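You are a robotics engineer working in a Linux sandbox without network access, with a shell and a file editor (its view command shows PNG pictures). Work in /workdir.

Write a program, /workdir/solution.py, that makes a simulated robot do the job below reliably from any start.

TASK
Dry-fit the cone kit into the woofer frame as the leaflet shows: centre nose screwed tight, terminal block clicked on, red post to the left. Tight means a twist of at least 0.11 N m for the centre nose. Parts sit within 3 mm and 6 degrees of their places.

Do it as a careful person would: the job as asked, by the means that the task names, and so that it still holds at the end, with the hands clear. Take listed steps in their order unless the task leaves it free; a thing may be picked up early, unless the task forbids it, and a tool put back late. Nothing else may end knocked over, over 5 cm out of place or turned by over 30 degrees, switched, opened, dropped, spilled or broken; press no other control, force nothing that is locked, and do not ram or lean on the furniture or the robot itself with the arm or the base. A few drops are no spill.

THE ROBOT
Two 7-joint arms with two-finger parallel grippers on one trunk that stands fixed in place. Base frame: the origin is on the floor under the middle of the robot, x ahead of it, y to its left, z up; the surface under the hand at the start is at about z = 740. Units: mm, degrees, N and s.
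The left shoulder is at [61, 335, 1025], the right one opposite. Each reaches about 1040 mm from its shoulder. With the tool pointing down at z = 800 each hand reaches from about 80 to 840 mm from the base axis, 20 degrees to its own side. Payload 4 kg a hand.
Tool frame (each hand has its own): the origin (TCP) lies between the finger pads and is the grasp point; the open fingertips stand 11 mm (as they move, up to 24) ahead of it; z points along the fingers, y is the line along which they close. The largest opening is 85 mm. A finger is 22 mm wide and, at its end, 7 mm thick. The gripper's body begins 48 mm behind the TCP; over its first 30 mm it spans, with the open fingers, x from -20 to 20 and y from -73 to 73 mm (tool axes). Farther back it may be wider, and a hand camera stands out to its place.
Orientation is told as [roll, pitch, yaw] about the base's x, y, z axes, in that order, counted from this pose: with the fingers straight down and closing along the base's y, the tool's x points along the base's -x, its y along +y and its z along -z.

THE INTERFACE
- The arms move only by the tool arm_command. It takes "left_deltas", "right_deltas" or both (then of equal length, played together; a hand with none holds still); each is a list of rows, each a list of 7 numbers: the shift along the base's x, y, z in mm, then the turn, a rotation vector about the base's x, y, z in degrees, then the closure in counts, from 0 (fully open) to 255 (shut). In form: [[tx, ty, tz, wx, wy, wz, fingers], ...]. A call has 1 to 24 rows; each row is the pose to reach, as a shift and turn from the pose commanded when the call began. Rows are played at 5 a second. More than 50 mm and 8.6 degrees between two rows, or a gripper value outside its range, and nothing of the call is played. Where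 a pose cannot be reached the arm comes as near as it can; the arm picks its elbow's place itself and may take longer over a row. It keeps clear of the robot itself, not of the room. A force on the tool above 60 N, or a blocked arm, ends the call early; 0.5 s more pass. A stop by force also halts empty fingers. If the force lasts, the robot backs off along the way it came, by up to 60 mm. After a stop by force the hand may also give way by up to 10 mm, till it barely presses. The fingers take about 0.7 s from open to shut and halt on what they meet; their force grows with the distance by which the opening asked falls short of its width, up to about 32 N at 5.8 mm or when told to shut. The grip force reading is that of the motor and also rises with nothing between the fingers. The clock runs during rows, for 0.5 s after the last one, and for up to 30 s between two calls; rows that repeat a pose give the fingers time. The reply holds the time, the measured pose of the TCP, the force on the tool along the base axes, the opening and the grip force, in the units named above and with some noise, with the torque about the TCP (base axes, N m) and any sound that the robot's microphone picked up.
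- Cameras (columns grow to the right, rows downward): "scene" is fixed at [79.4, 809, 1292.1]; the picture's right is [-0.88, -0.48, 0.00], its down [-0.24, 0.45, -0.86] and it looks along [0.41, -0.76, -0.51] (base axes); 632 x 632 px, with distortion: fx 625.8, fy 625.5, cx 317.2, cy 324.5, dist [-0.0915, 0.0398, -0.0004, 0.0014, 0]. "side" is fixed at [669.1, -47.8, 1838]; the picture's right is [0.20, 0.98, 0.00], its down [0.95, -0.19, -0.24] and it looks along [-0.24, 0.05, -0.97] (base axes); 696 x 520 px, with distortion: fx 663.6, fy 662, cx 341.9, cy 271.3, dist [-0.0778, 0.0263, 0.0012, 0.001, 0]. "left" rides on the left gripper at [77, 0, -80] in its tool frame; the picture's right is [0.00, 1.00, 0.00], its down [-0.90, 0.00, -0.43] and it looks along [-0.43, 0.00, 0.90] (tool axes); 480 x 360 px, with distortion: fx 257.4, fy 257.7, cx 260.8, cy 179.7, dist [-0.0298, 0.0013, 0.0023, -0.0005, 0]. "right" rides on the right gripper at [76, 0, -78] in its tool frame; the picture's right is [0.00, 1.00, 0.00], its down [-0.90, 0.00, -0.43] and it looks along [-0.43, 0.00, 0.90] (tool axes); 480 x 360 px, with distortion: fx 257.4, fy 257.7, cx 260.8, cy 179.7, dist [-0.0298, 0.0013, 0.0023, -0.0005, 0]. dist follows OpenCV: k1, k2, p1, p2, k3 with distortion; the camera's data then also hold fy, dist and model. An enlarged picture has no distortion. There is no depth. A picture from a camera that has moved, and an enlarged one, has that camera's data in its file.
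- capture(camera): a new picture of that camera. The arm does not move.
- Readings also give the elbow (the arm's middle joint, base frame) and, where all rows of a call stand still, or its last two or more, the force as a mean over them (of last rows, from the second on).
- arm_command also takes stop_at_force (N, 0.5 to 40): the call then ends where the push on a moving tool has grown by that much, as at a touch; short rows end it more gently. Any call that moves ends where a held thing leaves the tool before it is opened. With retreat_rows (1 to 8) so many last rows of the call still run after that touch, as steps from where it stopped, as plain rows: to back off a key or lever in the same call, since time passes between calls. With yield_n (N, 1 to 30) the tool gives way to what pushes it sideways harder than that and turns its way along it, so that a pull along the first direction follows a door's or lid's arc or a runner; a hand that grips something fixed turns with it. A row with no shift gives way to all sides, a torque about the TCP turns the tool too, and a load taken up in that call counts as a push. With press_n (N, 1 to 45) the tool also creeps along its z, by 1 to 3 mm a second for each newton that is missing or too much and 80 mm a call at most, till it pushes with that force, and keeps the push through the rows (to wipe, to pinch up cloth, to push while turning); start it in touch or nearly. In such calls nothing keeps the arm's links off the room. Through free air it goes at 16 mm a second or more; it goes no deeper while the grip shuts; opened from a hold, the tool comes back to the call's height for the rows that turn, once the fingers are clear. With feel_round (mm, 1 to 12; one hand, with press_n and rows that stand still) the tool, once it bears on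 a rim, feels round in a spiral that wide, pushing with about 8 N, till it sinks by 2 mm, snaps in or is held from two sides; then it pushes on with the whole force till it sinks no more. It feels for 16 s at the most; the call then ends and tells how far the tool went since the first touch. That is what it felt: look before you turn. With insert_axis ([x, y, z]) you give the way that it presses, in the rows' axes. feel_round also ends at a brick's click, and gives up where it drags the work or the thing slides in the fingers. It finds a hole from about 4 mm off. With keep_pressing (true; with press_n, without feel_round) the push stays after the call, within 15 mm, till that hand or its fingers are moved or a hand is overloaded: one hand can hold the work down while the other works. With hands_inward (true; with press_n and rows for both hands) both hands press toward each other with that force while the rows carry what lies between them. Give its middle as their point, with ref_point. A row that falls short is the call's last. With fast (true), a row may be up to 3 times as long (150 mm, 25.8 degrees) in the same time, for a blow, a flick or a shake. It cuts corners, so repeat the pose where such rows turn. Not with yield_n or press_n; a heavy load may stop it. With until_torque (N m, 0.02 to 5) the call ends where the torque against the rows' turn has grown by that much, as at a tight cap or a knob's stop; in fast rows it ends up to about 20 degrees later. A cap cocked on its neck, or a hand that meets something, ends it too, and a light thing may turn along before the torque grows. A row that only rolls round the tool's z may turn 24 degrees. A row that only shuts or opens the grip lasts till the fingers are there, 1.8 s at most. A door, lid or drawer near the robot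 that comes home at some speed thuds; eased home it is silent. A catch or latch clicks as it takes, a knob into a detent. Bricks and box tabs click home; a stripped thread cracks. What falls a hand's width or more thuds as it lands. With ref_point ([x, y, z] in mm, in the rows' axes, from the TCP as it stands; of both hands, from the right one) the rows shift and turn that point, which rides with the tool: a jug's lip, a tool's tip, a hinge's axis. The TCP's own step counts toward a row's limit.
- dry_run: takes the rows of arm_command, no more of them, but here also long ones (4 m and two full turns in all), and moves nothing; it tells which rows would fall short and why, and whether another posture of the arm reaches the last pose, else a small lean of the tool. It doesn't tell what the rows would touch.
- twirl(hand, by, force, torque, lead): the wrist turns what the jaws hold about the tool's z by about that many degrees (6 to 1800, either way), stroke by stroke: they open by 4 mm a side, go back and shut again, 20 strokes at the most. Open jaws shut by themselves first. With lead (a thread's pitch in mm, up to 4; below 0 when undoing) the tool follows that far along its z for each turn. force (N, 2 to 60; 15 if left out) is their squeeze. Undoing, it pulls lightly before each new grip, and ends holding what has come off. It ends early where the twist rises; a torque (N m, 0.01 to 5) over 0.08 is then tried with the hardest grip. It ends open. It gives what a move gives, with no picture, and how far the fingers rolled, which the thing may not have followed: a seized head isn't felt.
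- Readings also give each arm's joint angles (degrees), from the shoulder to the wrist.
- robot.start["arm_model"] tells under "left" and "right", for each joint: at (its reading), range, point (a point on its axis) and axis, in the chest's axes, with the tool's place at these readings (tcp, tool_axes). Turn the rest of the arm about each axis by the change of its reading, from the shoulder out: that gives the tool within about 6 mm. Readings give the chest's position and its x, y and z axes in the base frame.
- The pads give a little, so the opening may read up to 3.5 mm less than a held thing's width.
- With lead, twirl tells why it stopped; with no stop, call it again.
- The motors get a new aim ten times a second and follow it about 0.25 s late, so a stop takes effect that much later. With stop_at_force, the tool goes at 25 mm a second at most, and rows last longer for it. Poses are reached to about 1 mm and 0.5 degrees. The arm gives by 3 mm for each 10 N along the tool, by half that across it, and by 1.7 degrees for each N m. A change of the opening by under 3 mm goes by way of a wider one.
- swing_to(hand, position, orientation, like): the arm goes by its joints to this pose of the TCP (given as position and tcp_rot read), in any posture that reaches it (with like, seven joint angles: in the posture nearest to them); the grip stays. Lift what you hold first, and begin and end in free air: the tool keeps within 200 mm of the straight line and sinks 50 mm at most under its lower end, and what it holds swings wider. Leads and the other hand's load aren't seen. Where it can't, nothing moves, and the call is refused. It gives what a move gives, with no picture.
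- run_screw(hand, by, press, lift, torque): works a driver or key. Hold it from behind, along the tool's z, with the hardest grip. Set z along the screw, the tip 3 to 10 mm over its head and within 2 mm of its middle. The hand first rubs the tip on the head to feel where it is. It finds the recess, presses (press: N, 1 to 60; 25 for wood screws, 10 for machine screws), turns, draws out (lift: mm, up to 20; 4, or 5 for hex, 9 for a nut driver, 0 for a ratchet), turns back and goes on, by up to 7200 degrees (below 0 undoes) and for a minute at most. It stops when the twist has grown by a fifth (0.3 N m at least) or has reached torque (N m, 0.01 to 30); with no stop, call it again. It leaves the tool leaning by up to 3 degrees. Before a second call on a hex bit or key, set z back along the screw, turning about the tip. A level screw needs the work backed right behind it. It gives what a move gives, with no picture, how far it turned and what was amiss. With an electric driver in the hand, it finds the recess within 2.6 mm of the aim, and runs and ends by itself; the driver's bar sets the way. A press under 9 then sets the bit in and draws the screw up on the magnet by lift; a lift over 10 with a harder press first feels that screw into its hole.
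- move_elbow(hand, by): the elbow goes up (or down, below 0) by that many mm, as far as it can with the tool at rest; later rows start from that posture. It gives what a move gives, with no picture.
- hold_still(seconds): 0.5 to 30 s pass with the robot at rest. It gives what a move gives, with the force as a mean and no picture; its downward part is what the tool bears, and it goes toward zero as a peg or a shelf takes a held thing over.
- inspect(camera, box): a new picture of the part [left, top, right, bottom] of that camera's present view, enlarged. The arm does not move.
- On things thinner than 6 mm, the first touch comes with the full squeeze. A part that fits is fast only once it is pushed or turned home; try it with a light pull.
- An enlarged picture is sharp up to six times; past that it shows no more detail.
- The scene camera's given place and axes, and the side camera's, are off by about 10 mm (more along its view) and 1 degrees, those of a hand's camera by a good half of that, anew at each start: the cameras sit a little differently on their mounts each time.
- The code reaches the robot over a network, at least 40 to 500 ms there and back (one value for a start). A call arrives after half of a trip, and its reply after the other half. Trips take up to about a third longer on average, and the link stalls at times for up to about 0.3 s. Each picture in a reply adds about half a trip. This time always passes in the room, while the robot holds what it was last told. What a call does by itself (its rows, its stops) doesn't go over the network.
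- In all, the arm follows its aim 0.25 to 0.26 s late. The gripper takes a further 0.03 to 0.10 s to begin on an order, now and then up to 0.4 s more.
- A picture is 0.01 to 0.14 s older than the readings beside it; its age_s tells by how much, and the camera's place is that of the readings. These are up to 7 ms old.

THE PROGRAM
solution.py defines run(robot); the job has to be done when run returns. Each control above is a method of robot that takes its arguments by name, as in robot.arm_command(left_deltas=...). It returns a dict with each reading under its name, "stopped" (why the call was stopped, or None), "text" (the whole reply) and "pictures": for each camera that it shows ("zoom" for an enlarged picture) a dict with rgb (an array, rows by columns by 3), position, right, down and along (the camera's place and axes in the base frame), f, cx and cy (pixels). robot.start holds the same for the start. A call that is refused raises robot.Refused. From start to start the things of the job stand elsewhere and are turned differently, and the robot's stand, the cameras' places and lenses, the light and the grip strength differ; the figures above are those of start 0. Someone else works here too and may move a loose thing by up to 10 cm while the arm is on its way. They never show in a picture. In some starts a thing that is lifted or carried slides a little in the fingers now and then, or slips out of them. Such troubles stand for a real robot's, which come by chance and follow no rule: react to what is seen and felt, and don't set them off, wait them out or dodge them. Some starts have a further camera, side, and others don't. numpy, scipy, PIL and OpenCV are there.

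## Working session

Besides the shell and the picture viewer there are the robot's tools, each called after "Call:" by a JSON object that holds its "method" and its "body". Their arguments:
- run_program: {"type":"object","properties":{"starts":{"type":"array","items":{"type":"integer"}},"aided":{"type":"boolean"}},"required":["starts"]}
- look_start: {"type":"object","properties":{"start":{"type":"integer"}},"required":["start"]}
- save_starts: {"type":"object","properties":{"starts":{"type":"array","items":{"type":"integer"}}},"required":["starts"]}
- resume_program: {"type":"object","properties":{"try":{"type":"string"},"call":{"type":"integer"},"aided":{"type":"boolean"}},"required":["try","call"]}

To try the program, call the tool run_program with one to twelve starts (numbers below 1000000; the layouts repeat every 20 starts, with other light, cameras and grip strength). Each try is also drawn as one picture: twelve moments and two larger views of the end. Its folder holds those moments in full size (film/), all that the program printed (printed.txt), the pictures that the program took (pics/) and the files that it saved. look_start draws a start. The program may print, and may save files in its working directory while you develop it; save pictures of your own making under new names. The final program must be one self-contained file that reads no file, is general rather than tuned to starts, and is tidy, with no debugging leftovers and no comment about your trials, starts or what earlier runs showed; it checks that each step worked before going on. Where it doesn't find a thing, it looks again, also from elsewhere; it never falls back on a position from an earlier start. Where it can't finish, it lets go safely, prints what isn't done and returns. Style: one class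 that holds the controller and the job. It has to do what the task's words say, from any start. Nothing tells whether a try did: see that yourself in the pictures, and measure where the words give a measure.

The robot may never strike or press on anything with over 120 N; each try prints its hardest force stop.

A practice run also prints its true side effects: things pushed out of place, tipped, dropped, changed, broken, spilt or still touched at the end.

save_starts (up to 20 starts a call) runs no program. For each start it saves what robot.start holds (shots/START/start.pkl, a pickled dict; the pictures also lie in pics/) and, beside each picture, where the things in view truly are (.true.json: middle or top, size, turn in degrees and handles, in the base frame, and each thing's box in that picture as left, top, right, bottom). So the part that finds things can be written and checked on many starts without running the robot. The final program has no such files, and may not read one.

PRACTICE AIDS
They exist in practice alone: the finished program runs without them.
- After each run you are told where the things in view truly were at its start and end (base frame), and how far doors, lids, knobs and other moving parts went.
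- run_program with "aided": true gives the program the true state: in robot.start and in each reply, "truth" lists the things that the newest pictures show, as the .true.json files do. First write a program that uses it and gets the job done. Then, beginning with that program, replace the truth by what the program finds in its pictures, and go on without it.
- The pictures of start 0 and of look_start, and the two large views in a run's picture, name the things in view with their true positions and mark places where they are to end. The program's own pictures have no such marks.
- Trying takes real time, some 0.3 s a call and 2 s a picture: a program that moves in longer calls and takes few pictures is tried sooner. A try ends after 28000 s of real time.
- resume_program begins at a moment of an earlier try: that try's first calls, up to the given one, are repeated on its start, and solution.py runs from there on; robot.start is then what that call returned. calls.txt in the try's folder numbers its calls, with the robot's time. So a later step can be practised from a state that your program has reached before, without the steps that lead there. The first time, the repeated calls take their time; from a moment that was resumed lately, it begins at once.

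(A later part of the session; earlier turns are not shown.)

```bash
cd /workdir && cp -r src src_021 && ls && cat build.sh && wc -l src/*.py && cat src/p1.py
```

```text
ab.sh
base.py
build.sh
cal0.npy
cal0L.npy
cal0R.npy
cal1.py
cal2.py
cal3.py
dbg.py
e1.py
ed.py
lay.py
lg.py
mont.py
o2.py
o3.py
o4.py
ov.py
pics
prof.py
refine.py
runs
shots
solution.py
src
src_015
src_016
src_017
src_018
src_019
src_021
start0
sv.py
t1.py
t2.py
t3.py
t_cal.py
t_find.py
tools.py
vis.py
#!/bin/bash
# build.sh [final]
cd /workdir
if [ "$1" = final ]; then cat src/p1.py src/p2.py src/p3.py | grep -v '#D$' > solution.py; else cat src/p1.py src/p2.py src/p3.py > solution.py; fi
python -m pyflakes solution.py 2>/dev/null; python -c "import solution"; wc -l solution.py
   334 src/a_vision.py
   216 src/b_proto.py
   278 src/p1.py
   288 src/p2.py
   896 src/p3.py
    12 src/r1.py
     5 src/res0.py
    78 src/x_drop.py
    27 src/x_peck.py
  2134 total
"""Dry-fits the cone kit into the woofer frame, in the order of the leaflet.

Lengths are mm, angles degrees. A pose is a 4 x 4 matrix; a part's origin is the middle of its foot.
"""
from types import SimpleNamespace

import cv2
import numpy as np
from scipy.ndimage import gaussian_filter, gaussian_filter1d
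from scipy.spatial.transform import Rotation

TABLE_Z = 740.0
TABLE_RGB = np.array([200.0, 172.0, 128.0])
UP = np.array([0.0, 0.0, 1.0])
TOOL_DOWN = np.diag([-1.0, 1.0, -1.0])
CAMERA_IN_TOOL = np.array([77.0, 0.0, -80.0])

# Colour keys: weights of red, green and blue.
LIGHT = np.array([0.3, 0.4, 0.3])
WARM = np.array([1.0, 0.0, -1.0])       # zero for any grey
ORANGE = np.array([0.7, 0.0, -1.1])     # zero for the table, in light or shade
RED = np.array([0.9, -1.0, 0.0])
ANY = np.zeros(3)                       # any change of colour


# ---------------------------------------------------------------- geometry

def pose_of(position, yaw=0.0, pitch=0.0, roll=0.0):
    pose = np.eye(4)
    pose[:3, :3] = Rotation.from_euler("xyz", [roll, pitch, yaw], degrees=True).as_matrix()
    pose[:3, 3] = position
    return pose


def tool_pose(position, yaw=0.0, pitch=0.0, roll=0.0):
    pose = pose_of(position, yaw, pitch, roll)
    pose[:3, :3] = pose[:3, :3] @ TOOL_DOWN
    return pose


def apply(pose, points):
    return np.asarray(points, float) @ pose[:3, :3].T + pose[:3, 3]


def nudged(pose, change):
    """The pose shifted by change[:3] and turned by change[3:], both in its own axes."""
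    step = np.eye(4)
    step[:3, :3] = cv2.Rodrigues(np.radians(change[3:]))[0]
    step[:3, 3] = change[:3]
    return pose @ step


def shifted(pose, shift):
    return pose_of(shift) @ pose


def yaw_of(pose):
    return np.degrees(np.arctan2(pose[1, 0], pose[0, 0]))


def tilt_of(pose):
    return np.degrees(np.arccos(np.clip(pose[2, 2], -1, 1)))


def wrapped(angle):
    return (angle + 180.0) % 360.0 - 180.0


def heading(angle):
    angle = np.radians(angle)
    return np.stack([np.cos(angle), np.sin(angle), np.zeros_like(angle)], -1)


def norm(vectors):
    return np.linalg.norm(vectors, axis=-1)


# ---------------------------------------------------------------- cameras

def make_view(picture, mount, balance):
    """A picture with its camera. mount corrects the camera's given pose, balance its colour cast."""
    given = np.eye(4)
    axes = np.array([picture["right"], picture["down"], picture["along"]], float).T
    given[:3, :3] = Rotation.from_matrix(axes).as_matrix()
    given[:3, 3] = picture["position"]
    image = cv2.GaussianBlur(picture["rgb"].astype(np.float32) * np.float32(balance), (0, 0), 0.7)
    return SimpleNamespace(
        image=image, given=given, pose=nudged(given, mount), dist=picture.get("dist"), masks=None,
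        focal=np.array([picture["f"], picture.get("fy", picture["f"])]),
        centre=np.array([picture["cx"], picture["cy"]]))


def project(view, points):
    local = (np.asarray(points, float) - view.pose[:3, 3]) @ view.pose[:3, :3]
    flat = local[..., :2] / np.maximum(local[..., 2:], 1e-3)
    if view.dist is not None:
        k1, k2, p1, p2, k3 = view.dist
        x, y = np.clip(flat[..., 0], -2, 2), np.clip(flat[..., 1], -2, 2)
        r = x * x + y * y
        scale = 1 + r * (k1 + r * (k2 + r * k3))
        flat = np.stack([x * scale + 2 * p1 * x * y + p2 * (r + 2 * x * x),
                         y * scale + p1 * (r + 2 * y * y) + 2 * p2 * x * y], -1)
    return flat * view.focal + view.centre


def in_picture(view, pixels, margin=2):
    height, width = view.image.shape[:2]
    return ((pixels >= margin) & (pixels <= np.array([width, height]) - 1 - margin)).all(-1)


def sample(image, pixels):
    pixels = pixels.astype(np.float32)
    return cv2.remap(image, pixels[..., 0], pixels[..., 1], cv2.INTER_LINEAR,
                     borderMode=cv2.BORDER_REPLICATE)


def pixels_per_mm(view, point):
    return view.focal[0] / ((point - view.pose[:3, 3]) @ view.pose[:3, 2])


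def behind(view, points, body):
    """Which points lie within a body's outline in the picture, or within a millimetre of it."""
    corners = cv2.convexHull(np.float32(project(view, body)))[:, 0]
    normals = (np.roll(corners, -1, 0) - corners)[:, ::-1] * [1, -1]
    beyond = ((project(view, points)[:, None] - corners) * normals).sum(2) / norm(normals)
    return beyond.max(1, initial=-np.inf) < 1.0 + pixels_per_mm(view, body.mean(0))


def plan_view(view, middle, half, step):
    """The picture resampled on the level plane through middle: colours, points and what is in view."""
    ticks = np.arange(-half, half + step / 2, step)
    points = np.stack(np.meshgrid(ticks, ticks, [0.0], indexing="ij"), -1)[:, :, 0] + middle
    pixels = project(view, points)
    blur = 0.4 * step * pixels_per_mm(view, middle)
    image = cv2.GaussianBlur(view.image, (0, 0), blur) if blur > 0.7 else view.image
    return sample(image, pixels), points, in_picture(view, pixels)


# ---------------------------------------------------------------- edge models and their fit

def edge(points, along, outward, key, side=0):
    """Rows of an edge model. The colour key rises across the edge toward outward.

    side 1 (-1) keeps a point only where outward faces toward (away from) the camera.
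    """
    columns = [np.broadcast_to(column, points.shape) for column in (points, along, outward, key)]
    return np.column_stack(columns + [np.full(len(points), side)])


def ring(radius, z, key, side=0, span=(0, 360), middle=(0, 0), count=72):
    angles = span[0] + (np.arange(count) + 0.5) / count * (span[1] - span[0])
    return edge(heading(angles) * radius + [*middle, z], heading(angles + 90), heading(angles), key, side)


def line(start, end, key, side=0, count=10):
    """A level edge; outward is to the right of the way from start to end."""
    start, end = np.array(start, float), np.array(end, float)
    along = (end - start) / norm(end - start)
    points = start + np.linspace(0.1, 0.9, count)[:, None] * (end - start)
    return edge(points, along, np.cross(along, UP), key, side)


def revolved(profile):
    return np.vstack([heading(np.arange(0, 360, 5.0)) * radius + z * UP for radius, z in profile])


def cuboid(low, high, step=8.0):
    ticks = [np.linspace(a, b, int((b - a) / step) + 1 + (b > a)) for a, b in zip(low, high)]
    return np.stack(np.meshgrid(*ticks), -1).reshape(-1, 3)


def shape(edges=(), bodies=(), covers=()):
    """An edge model: fixed edges, the joint outline of bodies with their colour keys, and bodies that hide edges."""
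    return SimpleNamespace(edges=np.vstack([np.zeros((0, 13)), *edges]), bodies=bodies, covers=covers)


def placed(model, pose):
    rows = model.edges
    rows = np.column_stack([apply(pose, rows[:, :3]), rows[:, 3:6] @ pose[:3, :3].T, rows[:, 6:9] @ pose[:3, :3].T,
                            rows[:, 9:]])
    return shape([rows], [(apply(pose, body), key) for body, key in model.bodies])


def outline(view, pose, body, key, count=72):
    """The edge model of a convex body's silhouette."""
    pixels = project(view, apply(pose, body))
    loop = cv2.convexHull(pixels.astype(np.float32), returnPoints=False)[:, 0]
    loop = np.append(loop, loop[0])
    run = np.append(0, np.cumsum(norm(np.diff(pixels[loop], axis=0))))
    marks = (np.arange(count)[:, None] + [0.0, 0.5, 1.0]) / count * run[-1]
    before, points, after = np.stack([np.interp(marks, run, body[loop, k]) for k in range(3)], -1).swapaxes(0, 1)
    along = (after - before) / norm(after - before)[:, None]
    outward = np.cross(along, points - apply(np.linalg.inv(pose), view.pose[:3, 3]))
    outward *= (np.sign((outward * (points - body.mean(0))).sum(1)) / norm(outward))[:, None]
    return edge(points, along, outward, key)


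def match_edges(view, model, pose, reach, hidden=None):
    """Pairs the model's points with the picture's edges up to reach mm away."""
    rows = model.edges
    for body, key in model.bodies:
        rim = outline(view, pose, body, key)
        for other in (other for other, _ in model.bodies if other is not body):
            rim = rim[~behind(view, apply(pose, rim[:, :3]), apply(pose, other))]
        rows = np.vstack([rows, rim])
    eye = apply(np.linalg.inv(pose), view.pose[:3, 3])
    rows = rows[rows[:, 12] * ((eye - rows[:, :3]) * rows[:, 6:9]).sum(1) >= 0]
    world = apply(pose, rows[:, :3])
    keep = in_picture(view, project(view, world), 4)
    for body in model.covers:
        keep &= ~behind(view, world, apply(pose, body))
    if hidden is not None:
        keep &= ~hidden(view, world)
    rows = rows[keep]
    if len(rows) < 8:
        return None
    pixels = project(view, world[keep])
    along = project(view, apply(pose, rows[:, :3] + 0.1 * rows[:, 3:6])) - pixels
    outward = project(view, apply(pose, rows[:, :3] + 0.1 * rows[:, 6:9])) - pixels
    normals = along[:, ::-1] * [1, -1]
    normals *= (np.sign((normals * outward).sum(1)) / (norm(normals) + 1e-9))[:, None]
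    scale = pixels_per_mm(view, pose[:3, 3])
    span = max(reach * scale, 1.5)
    steps = np.arange(-np.ceil(span) - 4, np.ceil(span) + 4.1, 0.5)
    colours = sample(view.image, pixels[:, None] + steps[None, :, None] * normals[:, None])
    change = 2 * gaussian_filter1d(colours, 1.6, axis=1, order=1)
    keys = rows[:, None, 9:12]
    slope = np.where(keys.any(2), (change * keys).sum(2), norm(change))
    peak = (slope >= np.roll(slope, 1, 1)) & (slope >= np.roll(slope, -1, 1)) & (abs(steps) <= span)
    merit = np.where(peak, slope * np.exp(-0.5 * (steps / span) ** 2), 0)
    index = np.arange(len(rows))
    best = np.clip(merit.argmax(1), 1, len(steps) - 2)
    low, top, high = (slope[index, best + k] for k in (-1, 0, 1))
    offset = steps[best] + 0.5 * np.clip(0.5 * (low - high) / (low - 2 * top + high - 1e-9), -0.5, 0.5)
    return SimpleNamespace(view=view, points=rows[:, :3], normals=normals, scale=scale,
                           found=merit[index, best] > 1.0, pixels=pixels + offset[:, None] * normals)


def misfit(match, pose):
    """How far, in pixels, each model point lies from its edge."""
    gaps = ((project(match.view, apply(pose, match.points)) - match.pixels) * match.normals).sum(1)
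    return gaps[match.found]


def robust_solve(residuals, values, spread, softness, rounds=4):
    """Gauss-Newton with Cauchy weights. spread is each value's prior about zero; 0 holds it."""
    values = values.copy()
    free = np.flatnonzero(spread)
    for _ in range(rounds):
        gaps = residuals(values)
        slopes = np.stack([(residuals(values + 0.01 * np.eye(len(values))[k]) - gaps) / 0.01 for k in free], 1)
        weighted = slopes.T / (1 + (gaps / softness) ** 2) / softness ** 2
        prior = 1 / spread[free] ** 2
        values[free] -= np.linalg.solve(weighted @ slopes + np.diag(prior), weighted @ gaps + prior * values[free])
    return values


def fit_model(view, model, start, spread, reaches=(4, 2, 1, 0.6), hidden=None):
    """Moves a model onto the picture's edges. Gives its pose and the share of points that agree."""
    change, spread = np.zeros(6), np.array(spread, float)
    for reach in reaches:
        match = match_edges(view, model, nudged(start, change), reach, hidden)
        if match is None or match.found.sum() < 8:
            return start, 0.0
        change = robust_solve(lambda c: misfit(match, nudged(start, c)), change, spread,
                              max(0.5, 0.25 * reach * match.scale))
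    pose = nudged(start, change)
    return pose, (abs(misfit(match, pose)) < max(0.8, 0.35 * match.scale)).sum() / len(match.points)


def round_about(pose, radius):
    return [pose, *(shifted(pose, radius * way) for way in heading(np.arange(0, 360, 60.0)))]


def best_fit(view, model, starts, spread, reaches=(4, 2, 1, 0.6), hidden=None):
    return max((fit_model(view, model, start, spread, reaches, hidden) for start in starts), key=lambda fit: fit[1])
```

```bash
cd /workdir && cat src/p2.py
```

```text
# ---------------------------------------------------------------- the frame, the leaflet and the kit

RIM_RADIUS, RIM_Z, POST_Z = 79.0, 78.0, 84.0
PIN_RADIUS, TAB_Z = 96.0, 71.5
ARC_INNER, ARC_OUTER, ARC_HALF_ANGLE = 64.2, 75.7, 42.0
ARC_MIDDLE = (ARC_INNER + ARC_OUTER) / 2
LEAFLET_HALF_WIDTH, LEAFLET_SLOPE = 210.0, np.array([193.0, 0.0, 265.0])


def frame_shape(empty):
    """The frame, with its tab toward -x."""
    corners = [(-80, 16.8, TAB_Z), (-105, 16.8, TAB_Z), (-105, -16.8, TAB_Z), (-80, -16.8, TAB_Z)]
    edges = [ring(RIM_RADIUS, z, WARM, side, (-165, 165), count=160) for z, side in ((RIM_Z, -1), (73, 1))]
    for start, end in zip(corners, corners[1:]):
        edges += [line(start, end, WARM, -1, 16), line(start - 2 * UP, end - 2 * UP, WARM, 1, 16)]
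    for angle in range(0, 360, 60) if empty else ():
        window = (angle + 11, angle + 49)
        edges += [ring(63.15, 71, -WARM, -1, window, count=14), ring(63.15, 73.3, -WARM, 1, window, count=14)]
    return shape(edges)


def arc_shape():
    """A gasket, bulging toward +x; the origin is under the middle of its strip."""
    edges, span, middle = [], (-ARC_HALF_ANGLE + 1, ARC_HALF_ANGLE - 1), (-ARC_MIDDLE, 0)
    for z, side in ((9.6, -1), (0, 1)):
        edges += [ring(ARC_OUTER, z, -ORANGE, side, span, middle, 30),
                  ring(ARC_INNER, z, ORANGE, -side, span, middle, 30)]
        for angle, radii in ((ARC_HALF_ANGLE, (ARC_OUTER, ARC_INNER)), (-ARC_HALF_ANGLE, (ARC_INNER, ARC_OUTER))):
            edges.append(line(*(heading(angle) * radius + [*middle, z] for radius in radii), -ORANGE, side, 14))
    return shape(edges)


def block_shape():
    """The terminal block, with its red post toward +y."""
    edges = []
    for z, post_z, side in ((15.6, 20.3, -1), (0, 16.3, 1)):
        corners = [(7.8, -15.7, z), (7.8, 15.7, z), (-7.8, 15.7, z), (-7.8, -15.7, z), (7.8, -15.7, z)]
        edges += [line(start, end, LIGHT, side) for start, end in zip(corners, corners[1:])]
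        edges += [ring(4.5, post_z, -RED, side, middle=(0, 8), count=36),
                  ring(4.5, post_z, -LIGHT, side, middle=(0, -8), count=36)]
    return shape(edges)


def kit_part(name, model, body, colour, area, **measures):
    """A part: its edge model, points on its surface, the test for its colour and its area seen from above.

    Among the measures, width is what the fingers grip, tips their height over the foot and spare their
    extra opening. closing, for a part that is not round, is the bearing along which they close.
    entry, inside and seat are the foot's heights where it meets the work, where it has surely gone in and
    where it rests; play is how far off it still goes in. trust weighs its model against others, and
    ends are two patches of which the first is the redder.
    """
    defaults = {"closing": None, "play": 0.8, "trust": 1.0, "ends": (), "righted": None, "fitted_model": model,
                "height": body[:, 2].max(), "radius": norm(body[:, :2]).max()}
    return SimpleNamespace(name=name, model=model, body=body, colour=colour, area=area, **{**defaults, **measures})


def fallen(part, model, hold, area, width, ends=(), yaw=0.0, pitch=90.0, trust=0.9):
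    """A part that has fallen over: turned by yaw, then tipped toward +x by pitch.

    Its origin is under the point hold mm from its foot. righted is its pose when tipped back about that point,
    far enough for it to settle on its next face.
    """
    def resting(tip):
        turned = pose_of([0, 0, 0], pitch=tip) @ pose_of([0, 0, -hold], yaw)
        return shifted(turned, -apply(turned, part.body)[:, 2].min() * UP)

    rest = resting(pitch)
    return kit_part(part.name, placed(model, rest), apply(rest, part.body), part.colour, area, width=width, tips=3,
                    spare=16, closing=90, trust=trust, ends=[apply(rest, end) for end in ends],
                    righted=resting(max(pitch - 77, 0)) @ np.linalg.inv(rest))


EMPTY_FRAME, FRAME, ARC_SHAPE = frame_shape(True), frame_shape(False), arc_shape()
FRAME_BODY = np.vstack([revolved([(RIM_RADIUS, RIM_Z), (RIM_RADIUS, 70), (60, 50), (45, 30), (45, 10), (5, POST_Z)]),
                        cuboid((-105, -17, 70), (-79, 17, 78))])
COIL_BODY = revolved([(13.9, 0), (13.9, 12), (13.3, 35), (13.3, 46), (13.3, 57.3)])
NOSE_BODY = revolved([(11.3, 0), (11.3, 23), (10.6, 28), (8.6, 33), (5.2, 38), (1.4, 41)])
TREBLE_BODY = revolved([(15.3, 0), (15.3, 10), (26, 20.4)])
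BLOCK_BOX = cuboid((-7.8, -15.7, 0), (7.8, 15.7, 15.6))
RED_POST, WHITE_POST = (revolved([(4.5, 15.6), (4.5, 20.3)]) + [0, side, 0] for side in (8, -8))

COIL = kit_part(
    "voice coil", shape([ring(11.9, 57.3, LIGHT)], [(COIL_BODY, -ORANGE)]), COIL_BODY, "orange", (400, 2400),
    fitted_model=shape([ring(11.3, 57.3, WARM), ring(13.3, 57.3, -WARM, -1)]),
    width=26.1, tips=34, spare=16, entry=71, inside=66, seat=12)
SPIDER = kit_part(
    "spider ring", shape([ring(14.3, 11.6, LIGHT), ring(16.5, 11.6, -LIGHT)],
                         [(revolved([(36, 0), (36, 2.4)]), -ORANGE)]),
    revolved([(36, 0), (36, 2.4), (16.5, 11.6)]), "yellow", (1800, 5500),
    width=32.6, tips=5, spare=14, entry=70, inside=66, seat=36)
WOOFER = kit_part(
    "woofer cone", shape([], [(revolved([(71.8, 25.6), (71.8, 27.1)]), LIGHT)]),
    revolved([(16.3, 0), (72, 25), (72, 26.5), (58, 30)]), "black", (9000, 21000),
    width=32.8, tips=10.5, spare=7, entry=70, inside=66, seat=48)
TREBLE = kit_part(
    "treble cone", shape([ring(26.0, 20.4, -LIGHT), ring(14.1, 10, LIGHT)]), TREBLE_BODY, "cream", (900, 4200),
    width=50.6, tips=9, spare=16, entry=70, inside=67, seat=64)
NOSE = kit_part(
    "centre nose", shape([], [(NOSE_BODY, ANY)]), NOSE_BODY, "grey", (90, 1100),
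    width=22.4, tips=15, spare=16, entry=84, inside=81, seat=78.2)
ARC = kit_part(
    "gasket arc", ARC_SHAPE, ARC_SHAPE.edges[:, :3], "orange", (800, 2400),
    width=13, tips=4.8, spare=14, closing=0, entry=78, inside=76.3, seat=75, play=1.6)
BLOCK = kit_part(
    "terminal block", block_shape(), np.vstack([BLOCK_BOX, RED_POST[::6], WHITE_POST[::6]]), "red and black",
    (300, 1300), width=31.9, tips=4.5, spare=14, closing=90, entry=78, inside=73, seat=71.3)
NOSE_TIGHT_Z = 72.0

STEPS = [COIL, SPIDER, WOOFER, TREBLE, NOSE, ARC, ARC, ARC, ARC, BLOCK]
KIT = {part.name: part for part in STEPS}
WINDING = heading(np.linspace(125, 235, 24)) * 13 + 12 * UP
LYING_COIL = shape([edge(WINDING, np.cross(UP, WINDING) / 13, UP, LIGHT)],
                   [(revolved([(13.3, 0), (13.3, 12), (13, 56.4)]), -RED)])
TUMBLED_BLOCK = shape([], [(BLOCK_BOX, LIGHT), (RED_POST, -RED), (WHITE_POST, WARM)])
FALLEN = [
    fallen(COIL, LYING_COIL, 29, (900, 2600), COIL.width, (WINDING - 6 * UP, WINDING + 38 * UP)),
    fallen(NOSE, NOSE.model, 15.5, (90, 1300), NOSE.width),
    fallen(TREBLE, shape([], [(TREBLE_BODY, ANY)]), 20, (500, 3500), TREBLE.width, pitch=62),
    *(fallen(BLOCK, TUMBLED_BLOCK, 10, (200, 1300), width, (RED_POST, WHITE_POST), yaw)
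      for width, yaw in ((BLOCK.width, 0), (BLOCK.width, 180), (15.9, 90), (15.9, 270))),
    fallen(BLOCK, shape([], [(BLOCK_BOX, LIGHT)]), 8, (300, 1300), BLOCK.width, pitch=180, trust=0.6)]


# ---------------------------------------------------------------- finding things

def disc(radius):
    return cv2.getStructuringElement(cv2.MORPH_ELLIPSE, (2 * max(int(round(radius)), 1) + 1,) * 2)


def colour_masks(view):
    """Which pixels have the table's colour, and which that of each kind of part."""
    if view.masks is not None:
        return view.masks
    red, green, blue = np.moveaxis(np.log(view.image + 8), -1, 0)
    warm, ruddy, light = red - blue - 0.42, red - green - 0.145, green - np.log(180)
    scale = view.focal[0] / (view.pose[2, 3] - TABLE_Z)
    table = (abs(warm) < 0.15) & (abs(ruddy) < 0.1) & (light > -1.1)
    smooth = cv2.GaussianBlur(light, (0, 0), max(0.5, 0.5 * scale))
    sharp = np.hypot(*np.gradient(smooth)) * scale > 0.028
    plain = cv2.erode(np.uint8(table), disc(4 * scale)) > 0
    masks = {
        "orange": (warm > 0.2) & (ruddy > 0.14),
        "yellow": (warm > 0.35) & (ruddy < 0.2 * warm),
        "black": (warm < -0.22) & (light < -0.4),
        "cream": cv2.morphologyEx(np.uint8(sharp & plain), cv2.MORPH_CLOSE, disc(6 * scale)),
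        "grey": (cv2.GaussianBlur(warm, (0, 0), scale) < -0.1) & (light > -1.0),
        "red and black": (warm < -0.15) | (ruddy > 0.3) | (light < -1.1),
        "table": table}
    view.masks = {colour: np.uint8(mask) for colour, mask in masks.items()}
    return view.masks


def colours_at(view, pose, points):
    return sample(view.image, project(view, apply(pose, points))[None])[0].T + 4


def has_colour(view, part, pose):
    """False where an orange or dark part's pose shows nothing of that colour: the frame's edges can match a model."""
    red, green, _ = colours_at(view, pose, part.body)
    shares = {"orange": np.mean(red > 1.3 * green) / 0.06, "red and black": np.mean(green < 85) / 0.4}
    return shares.get(part.colour, 1.0) >= 1.0


def doubt(view, part, pose):
    """By how much a match counts for less because the colours don't bear it out."""
    redness = [np.log(red / green).mean() for red, green, _ in (colours_at(view, pose, end) for end in part.ends)]
    wrong_way = np.clip(1 - (redness[0] - redness[1]) / 0.12, 0, 1) if redness else 0
    return 0.4 * wrong_way + (not has_colour(view, part, pose))


def on_level(view, pixels, z):
    """The points at height z that are seen at these pixels of a picture without distortion."""
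    rays = np.append((pixels - view.centre) / view.focal, np.ones_like(pixels[..., :1]), -1) @ view.pose[:3, :3].T
    return view.pose[:3, 3] + rays * (z - view.pose[2, 3]) / rays[..., 2:]


def blobs(view, part, table_z):
    """The outlines of patches that have the part's colour and size and lie on the table."""
    masks = colour_masks(view)
    scale = view.focal[0] / (view.pose[2, 3] - table_z)
    for contour in cv2.findContours(masks[part.colour], cv2.RETR_LIST, cv2.CHAIN_APPROX_NONE)[0]:
        pixels = contour[:, 0].astype(float)
        if len(pixels) < 8 or cv2.contourArea(contour, True) > 0 or not in_picture(view, pixels).all():
            continue
        points = on_level(view, pixels, table_z + part.height / 2)
        if not part.area[0] < cv2.contourArea(np.float32(points[:, :2])) < part.area[1]:
            continue
        patch = cv2.drawContours(np.zeros_like(masks["table"]), [contour], -1, 1, -1)
        around = cv2.dilate(patch, disc(12 * scale)) > cv2.dilate(patch, disc(4 * scale))
        if masks["table"][around].mean() > 0.55:
            yield points


def pale_discs(view, part, table_z):
    """The outlines of discs of the part's size that have the table's colour but are a little lighter."""
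    middle = on_level(view, np.array(view.image.shape[1::-1]) / 2, table_z + part.height)
    colours, points, seen = plan_view(view, middle, 400, 1.5)
    table = sample(colour_masks(view)["table"], project(view, points))
    slopes = np.gradient(np.log(colours @ LIGHT + 8))
    offsets = np.meshgrid(*[np.arange(-30, 31, 1.5)] * 2, indexing="ij")
    band = abs(np.hypot(*offsets) - part.radius) < 1.2
    score = -sum(cv2.filter2D(seen * table * slope / (np.hypot(*slopes) + 0.02), -1, band * offset / band.sum())
                 for slope, offset in zip(slopes, offsets)) / part.radius
    for spot in points[(score > 0.3) & (score == cv2.dilate(score, disc(15)))]:
        yield spot + part.radius * heading(np.arange(0, 360, 30.0))


def find_parts(view, part, table_z):
    """The parts of that kind that rest on the table in this view, as pairs of pose and quality."""
    for points in (pale_discs if part is TREBLE else blobs)(view, part, table_z):
        middle, size, turn = cv2.minAreaRect(np.float32(points[:, :2]))
        if part.closing is None:
            starts = round_about(pose_of([*middle, table_z]), 5)
        else:
            inset = (part.body.min(0) + part.body.max(0)) / 2 * [1, 1, 0]
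            turn += 90 * (size[0] > size[1])
            flips = (-15, 0, 15, 165, 180, 195) if part.righted is None else range(0, 360, 18)
            starts = [pose_of([*middle, table_z], turn + flip) @ pose_of(-inset) for flip in flips]
        spread = [8, 8, 0, 0, 0, 0 if part.closing is None else 10]
        fits = (fit_model(view, part.model, start, spread, (5, 3, 1.5, 0.8)) for start in starts)
        yield max(((pose, quality - doubt(view, part, pose)) for pose, quality in fits), key=lambda fit: fit[1])


def find_frame(view, middle, half, model, scales=(1.0,), yaws=range(-21, 22, 7)):
    """The frame's pose and quality. Its rim is a band that lacks the table's colour, with table round it."""
    step = 2.0
    colours, points, seen = plan_view(view, middle + RIM_Z * UP, half + 90, step)
    warm = np.log((colours[..., 0] + 8) / (colours[..., 2] + 8)) - 0.42
    table = np.where(seen, np.clip(1.6 - abs(warm) / 0.16, 0, 1), 0.5).astype(np.float32)
    radius = np.hypot(*np.meshgrid(*[np.arange(-100, 101, step)] * 2))
    best, spot = -np.inf, None
    for scale in scales:
        band, outside = ((radius > low * scale) & (radius < high * scale) for low, high in ((70, 78), (80, 87)))
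        score = cv2.filter2D(table, -1, np.float32(outside / outside.sum() - band / band.sum()))
        score[abs(points - middle)[..., :2].max(-1) > half] = -1
        if score.max() > best:
            best, eye = score.max(), view.pose[:3, 3]
            spot = eye + (points[np.unravel_index(score.argmax(), score.shape)] - eye) / scale
    spread = [5, 5, 10 * (len(scales) > 1), 0, 0, 5]
    pose, quality = best_fit(view, model, [pose_of(spot - RIM_Z * UP, yaw) for yaw in yaws], spread)
    return pose, min(quality, best + 0.2)


def find_leaflet(views, frame):
    """The pose of the middle of the leaflet's foot: a grey board behind the frame. None without one."""
    across = np.linspace(-195, 195, 14)[:, None] * [0, 1, 0]
    rising = np.linspace(0.05, 0.3, 5)[:, None] * LEAFLET_SLOPE
    inside, outside = (np.vstack([across + [margin, 0, 0], *(rising + [0, side * (LEAFLET_HALF_WIDTH - margin), 0]
                                                             for side in (1, -1))]) for margin in (6, -6))
    tables = [np.float32(colour_masks(view)["table"]) for view in views]

    def contrast(spots, yaw):
        total, count = 0.0, 1e-6
        for view, table in zip(views, tables):
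            first, second = (project(view, spots[:, None] + apply(pose_of([0, 0, 0], yaw), points))
                             for points in (inside, outside))
            seen = in_picture(view, first) & in_picture(view, second)
            total, count = total + seen * (sample(table, second) - sample(table, first)), count + seen
        return (total / count).mean(1)

    spots = cuboid(frame[:3, 3] + [100, -260, 0], frame[:3, 3] + [380, 260, 0], 6.0)
    scores = {yaw: contrast(spots, yaw) for yaw in range(-12, 13, 2)}
    yaw = max(scores, key=lambda turn: scores[turn].max())
    return pose_of(spots[scores[yaw].argmax()], yaw) if scores[yaw].max() > 0.4 else None


def calibrate(views, sightings):
    """The camera's mount and the frame's pose that explain all views of the empty frame."""
    start = pose_of([*np.mean([pose[:2, 3] for pose in sightings], 0), TABLE_Z], yaw_of(sightings[0]))
    spread = np.array([6, 6, 12, 0.7, 0.7, 0.7, 30, 30, 3, 0, 0, 10])
    values = np.zeros(12)
    matches = [match_edges(view, EMPTY_FRAME, pose, 1.5) for view, pose in zip(views, sightings)]

    def residuals(trial):
        for view in views:
            view.pose = nudged(view.given, trial[:6])
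        return np.concatenate([misfit(match, nudged(start, trial[6:])) for match in matches])

    for softness in (30, 3):
        values = robust_solve(residuals, values, spread, softness)
    for reach in (2, 1, 1, 1):
        if reach == 1 and abs(values[8]) < 3.5:
            values[8] = spread[8] = 0       # the views tell the table's height less well than it is known
        residuals(values)
        matches = [match_edges(view, EMPTY_FRAME, nudged(start, values[6:]), reach) for view in views]
        values = robust_solve(residuals, values, spread, 0.5)
    return values[:6], nudged(start, values[6:]), np.median(abs(residuals(values)))
```

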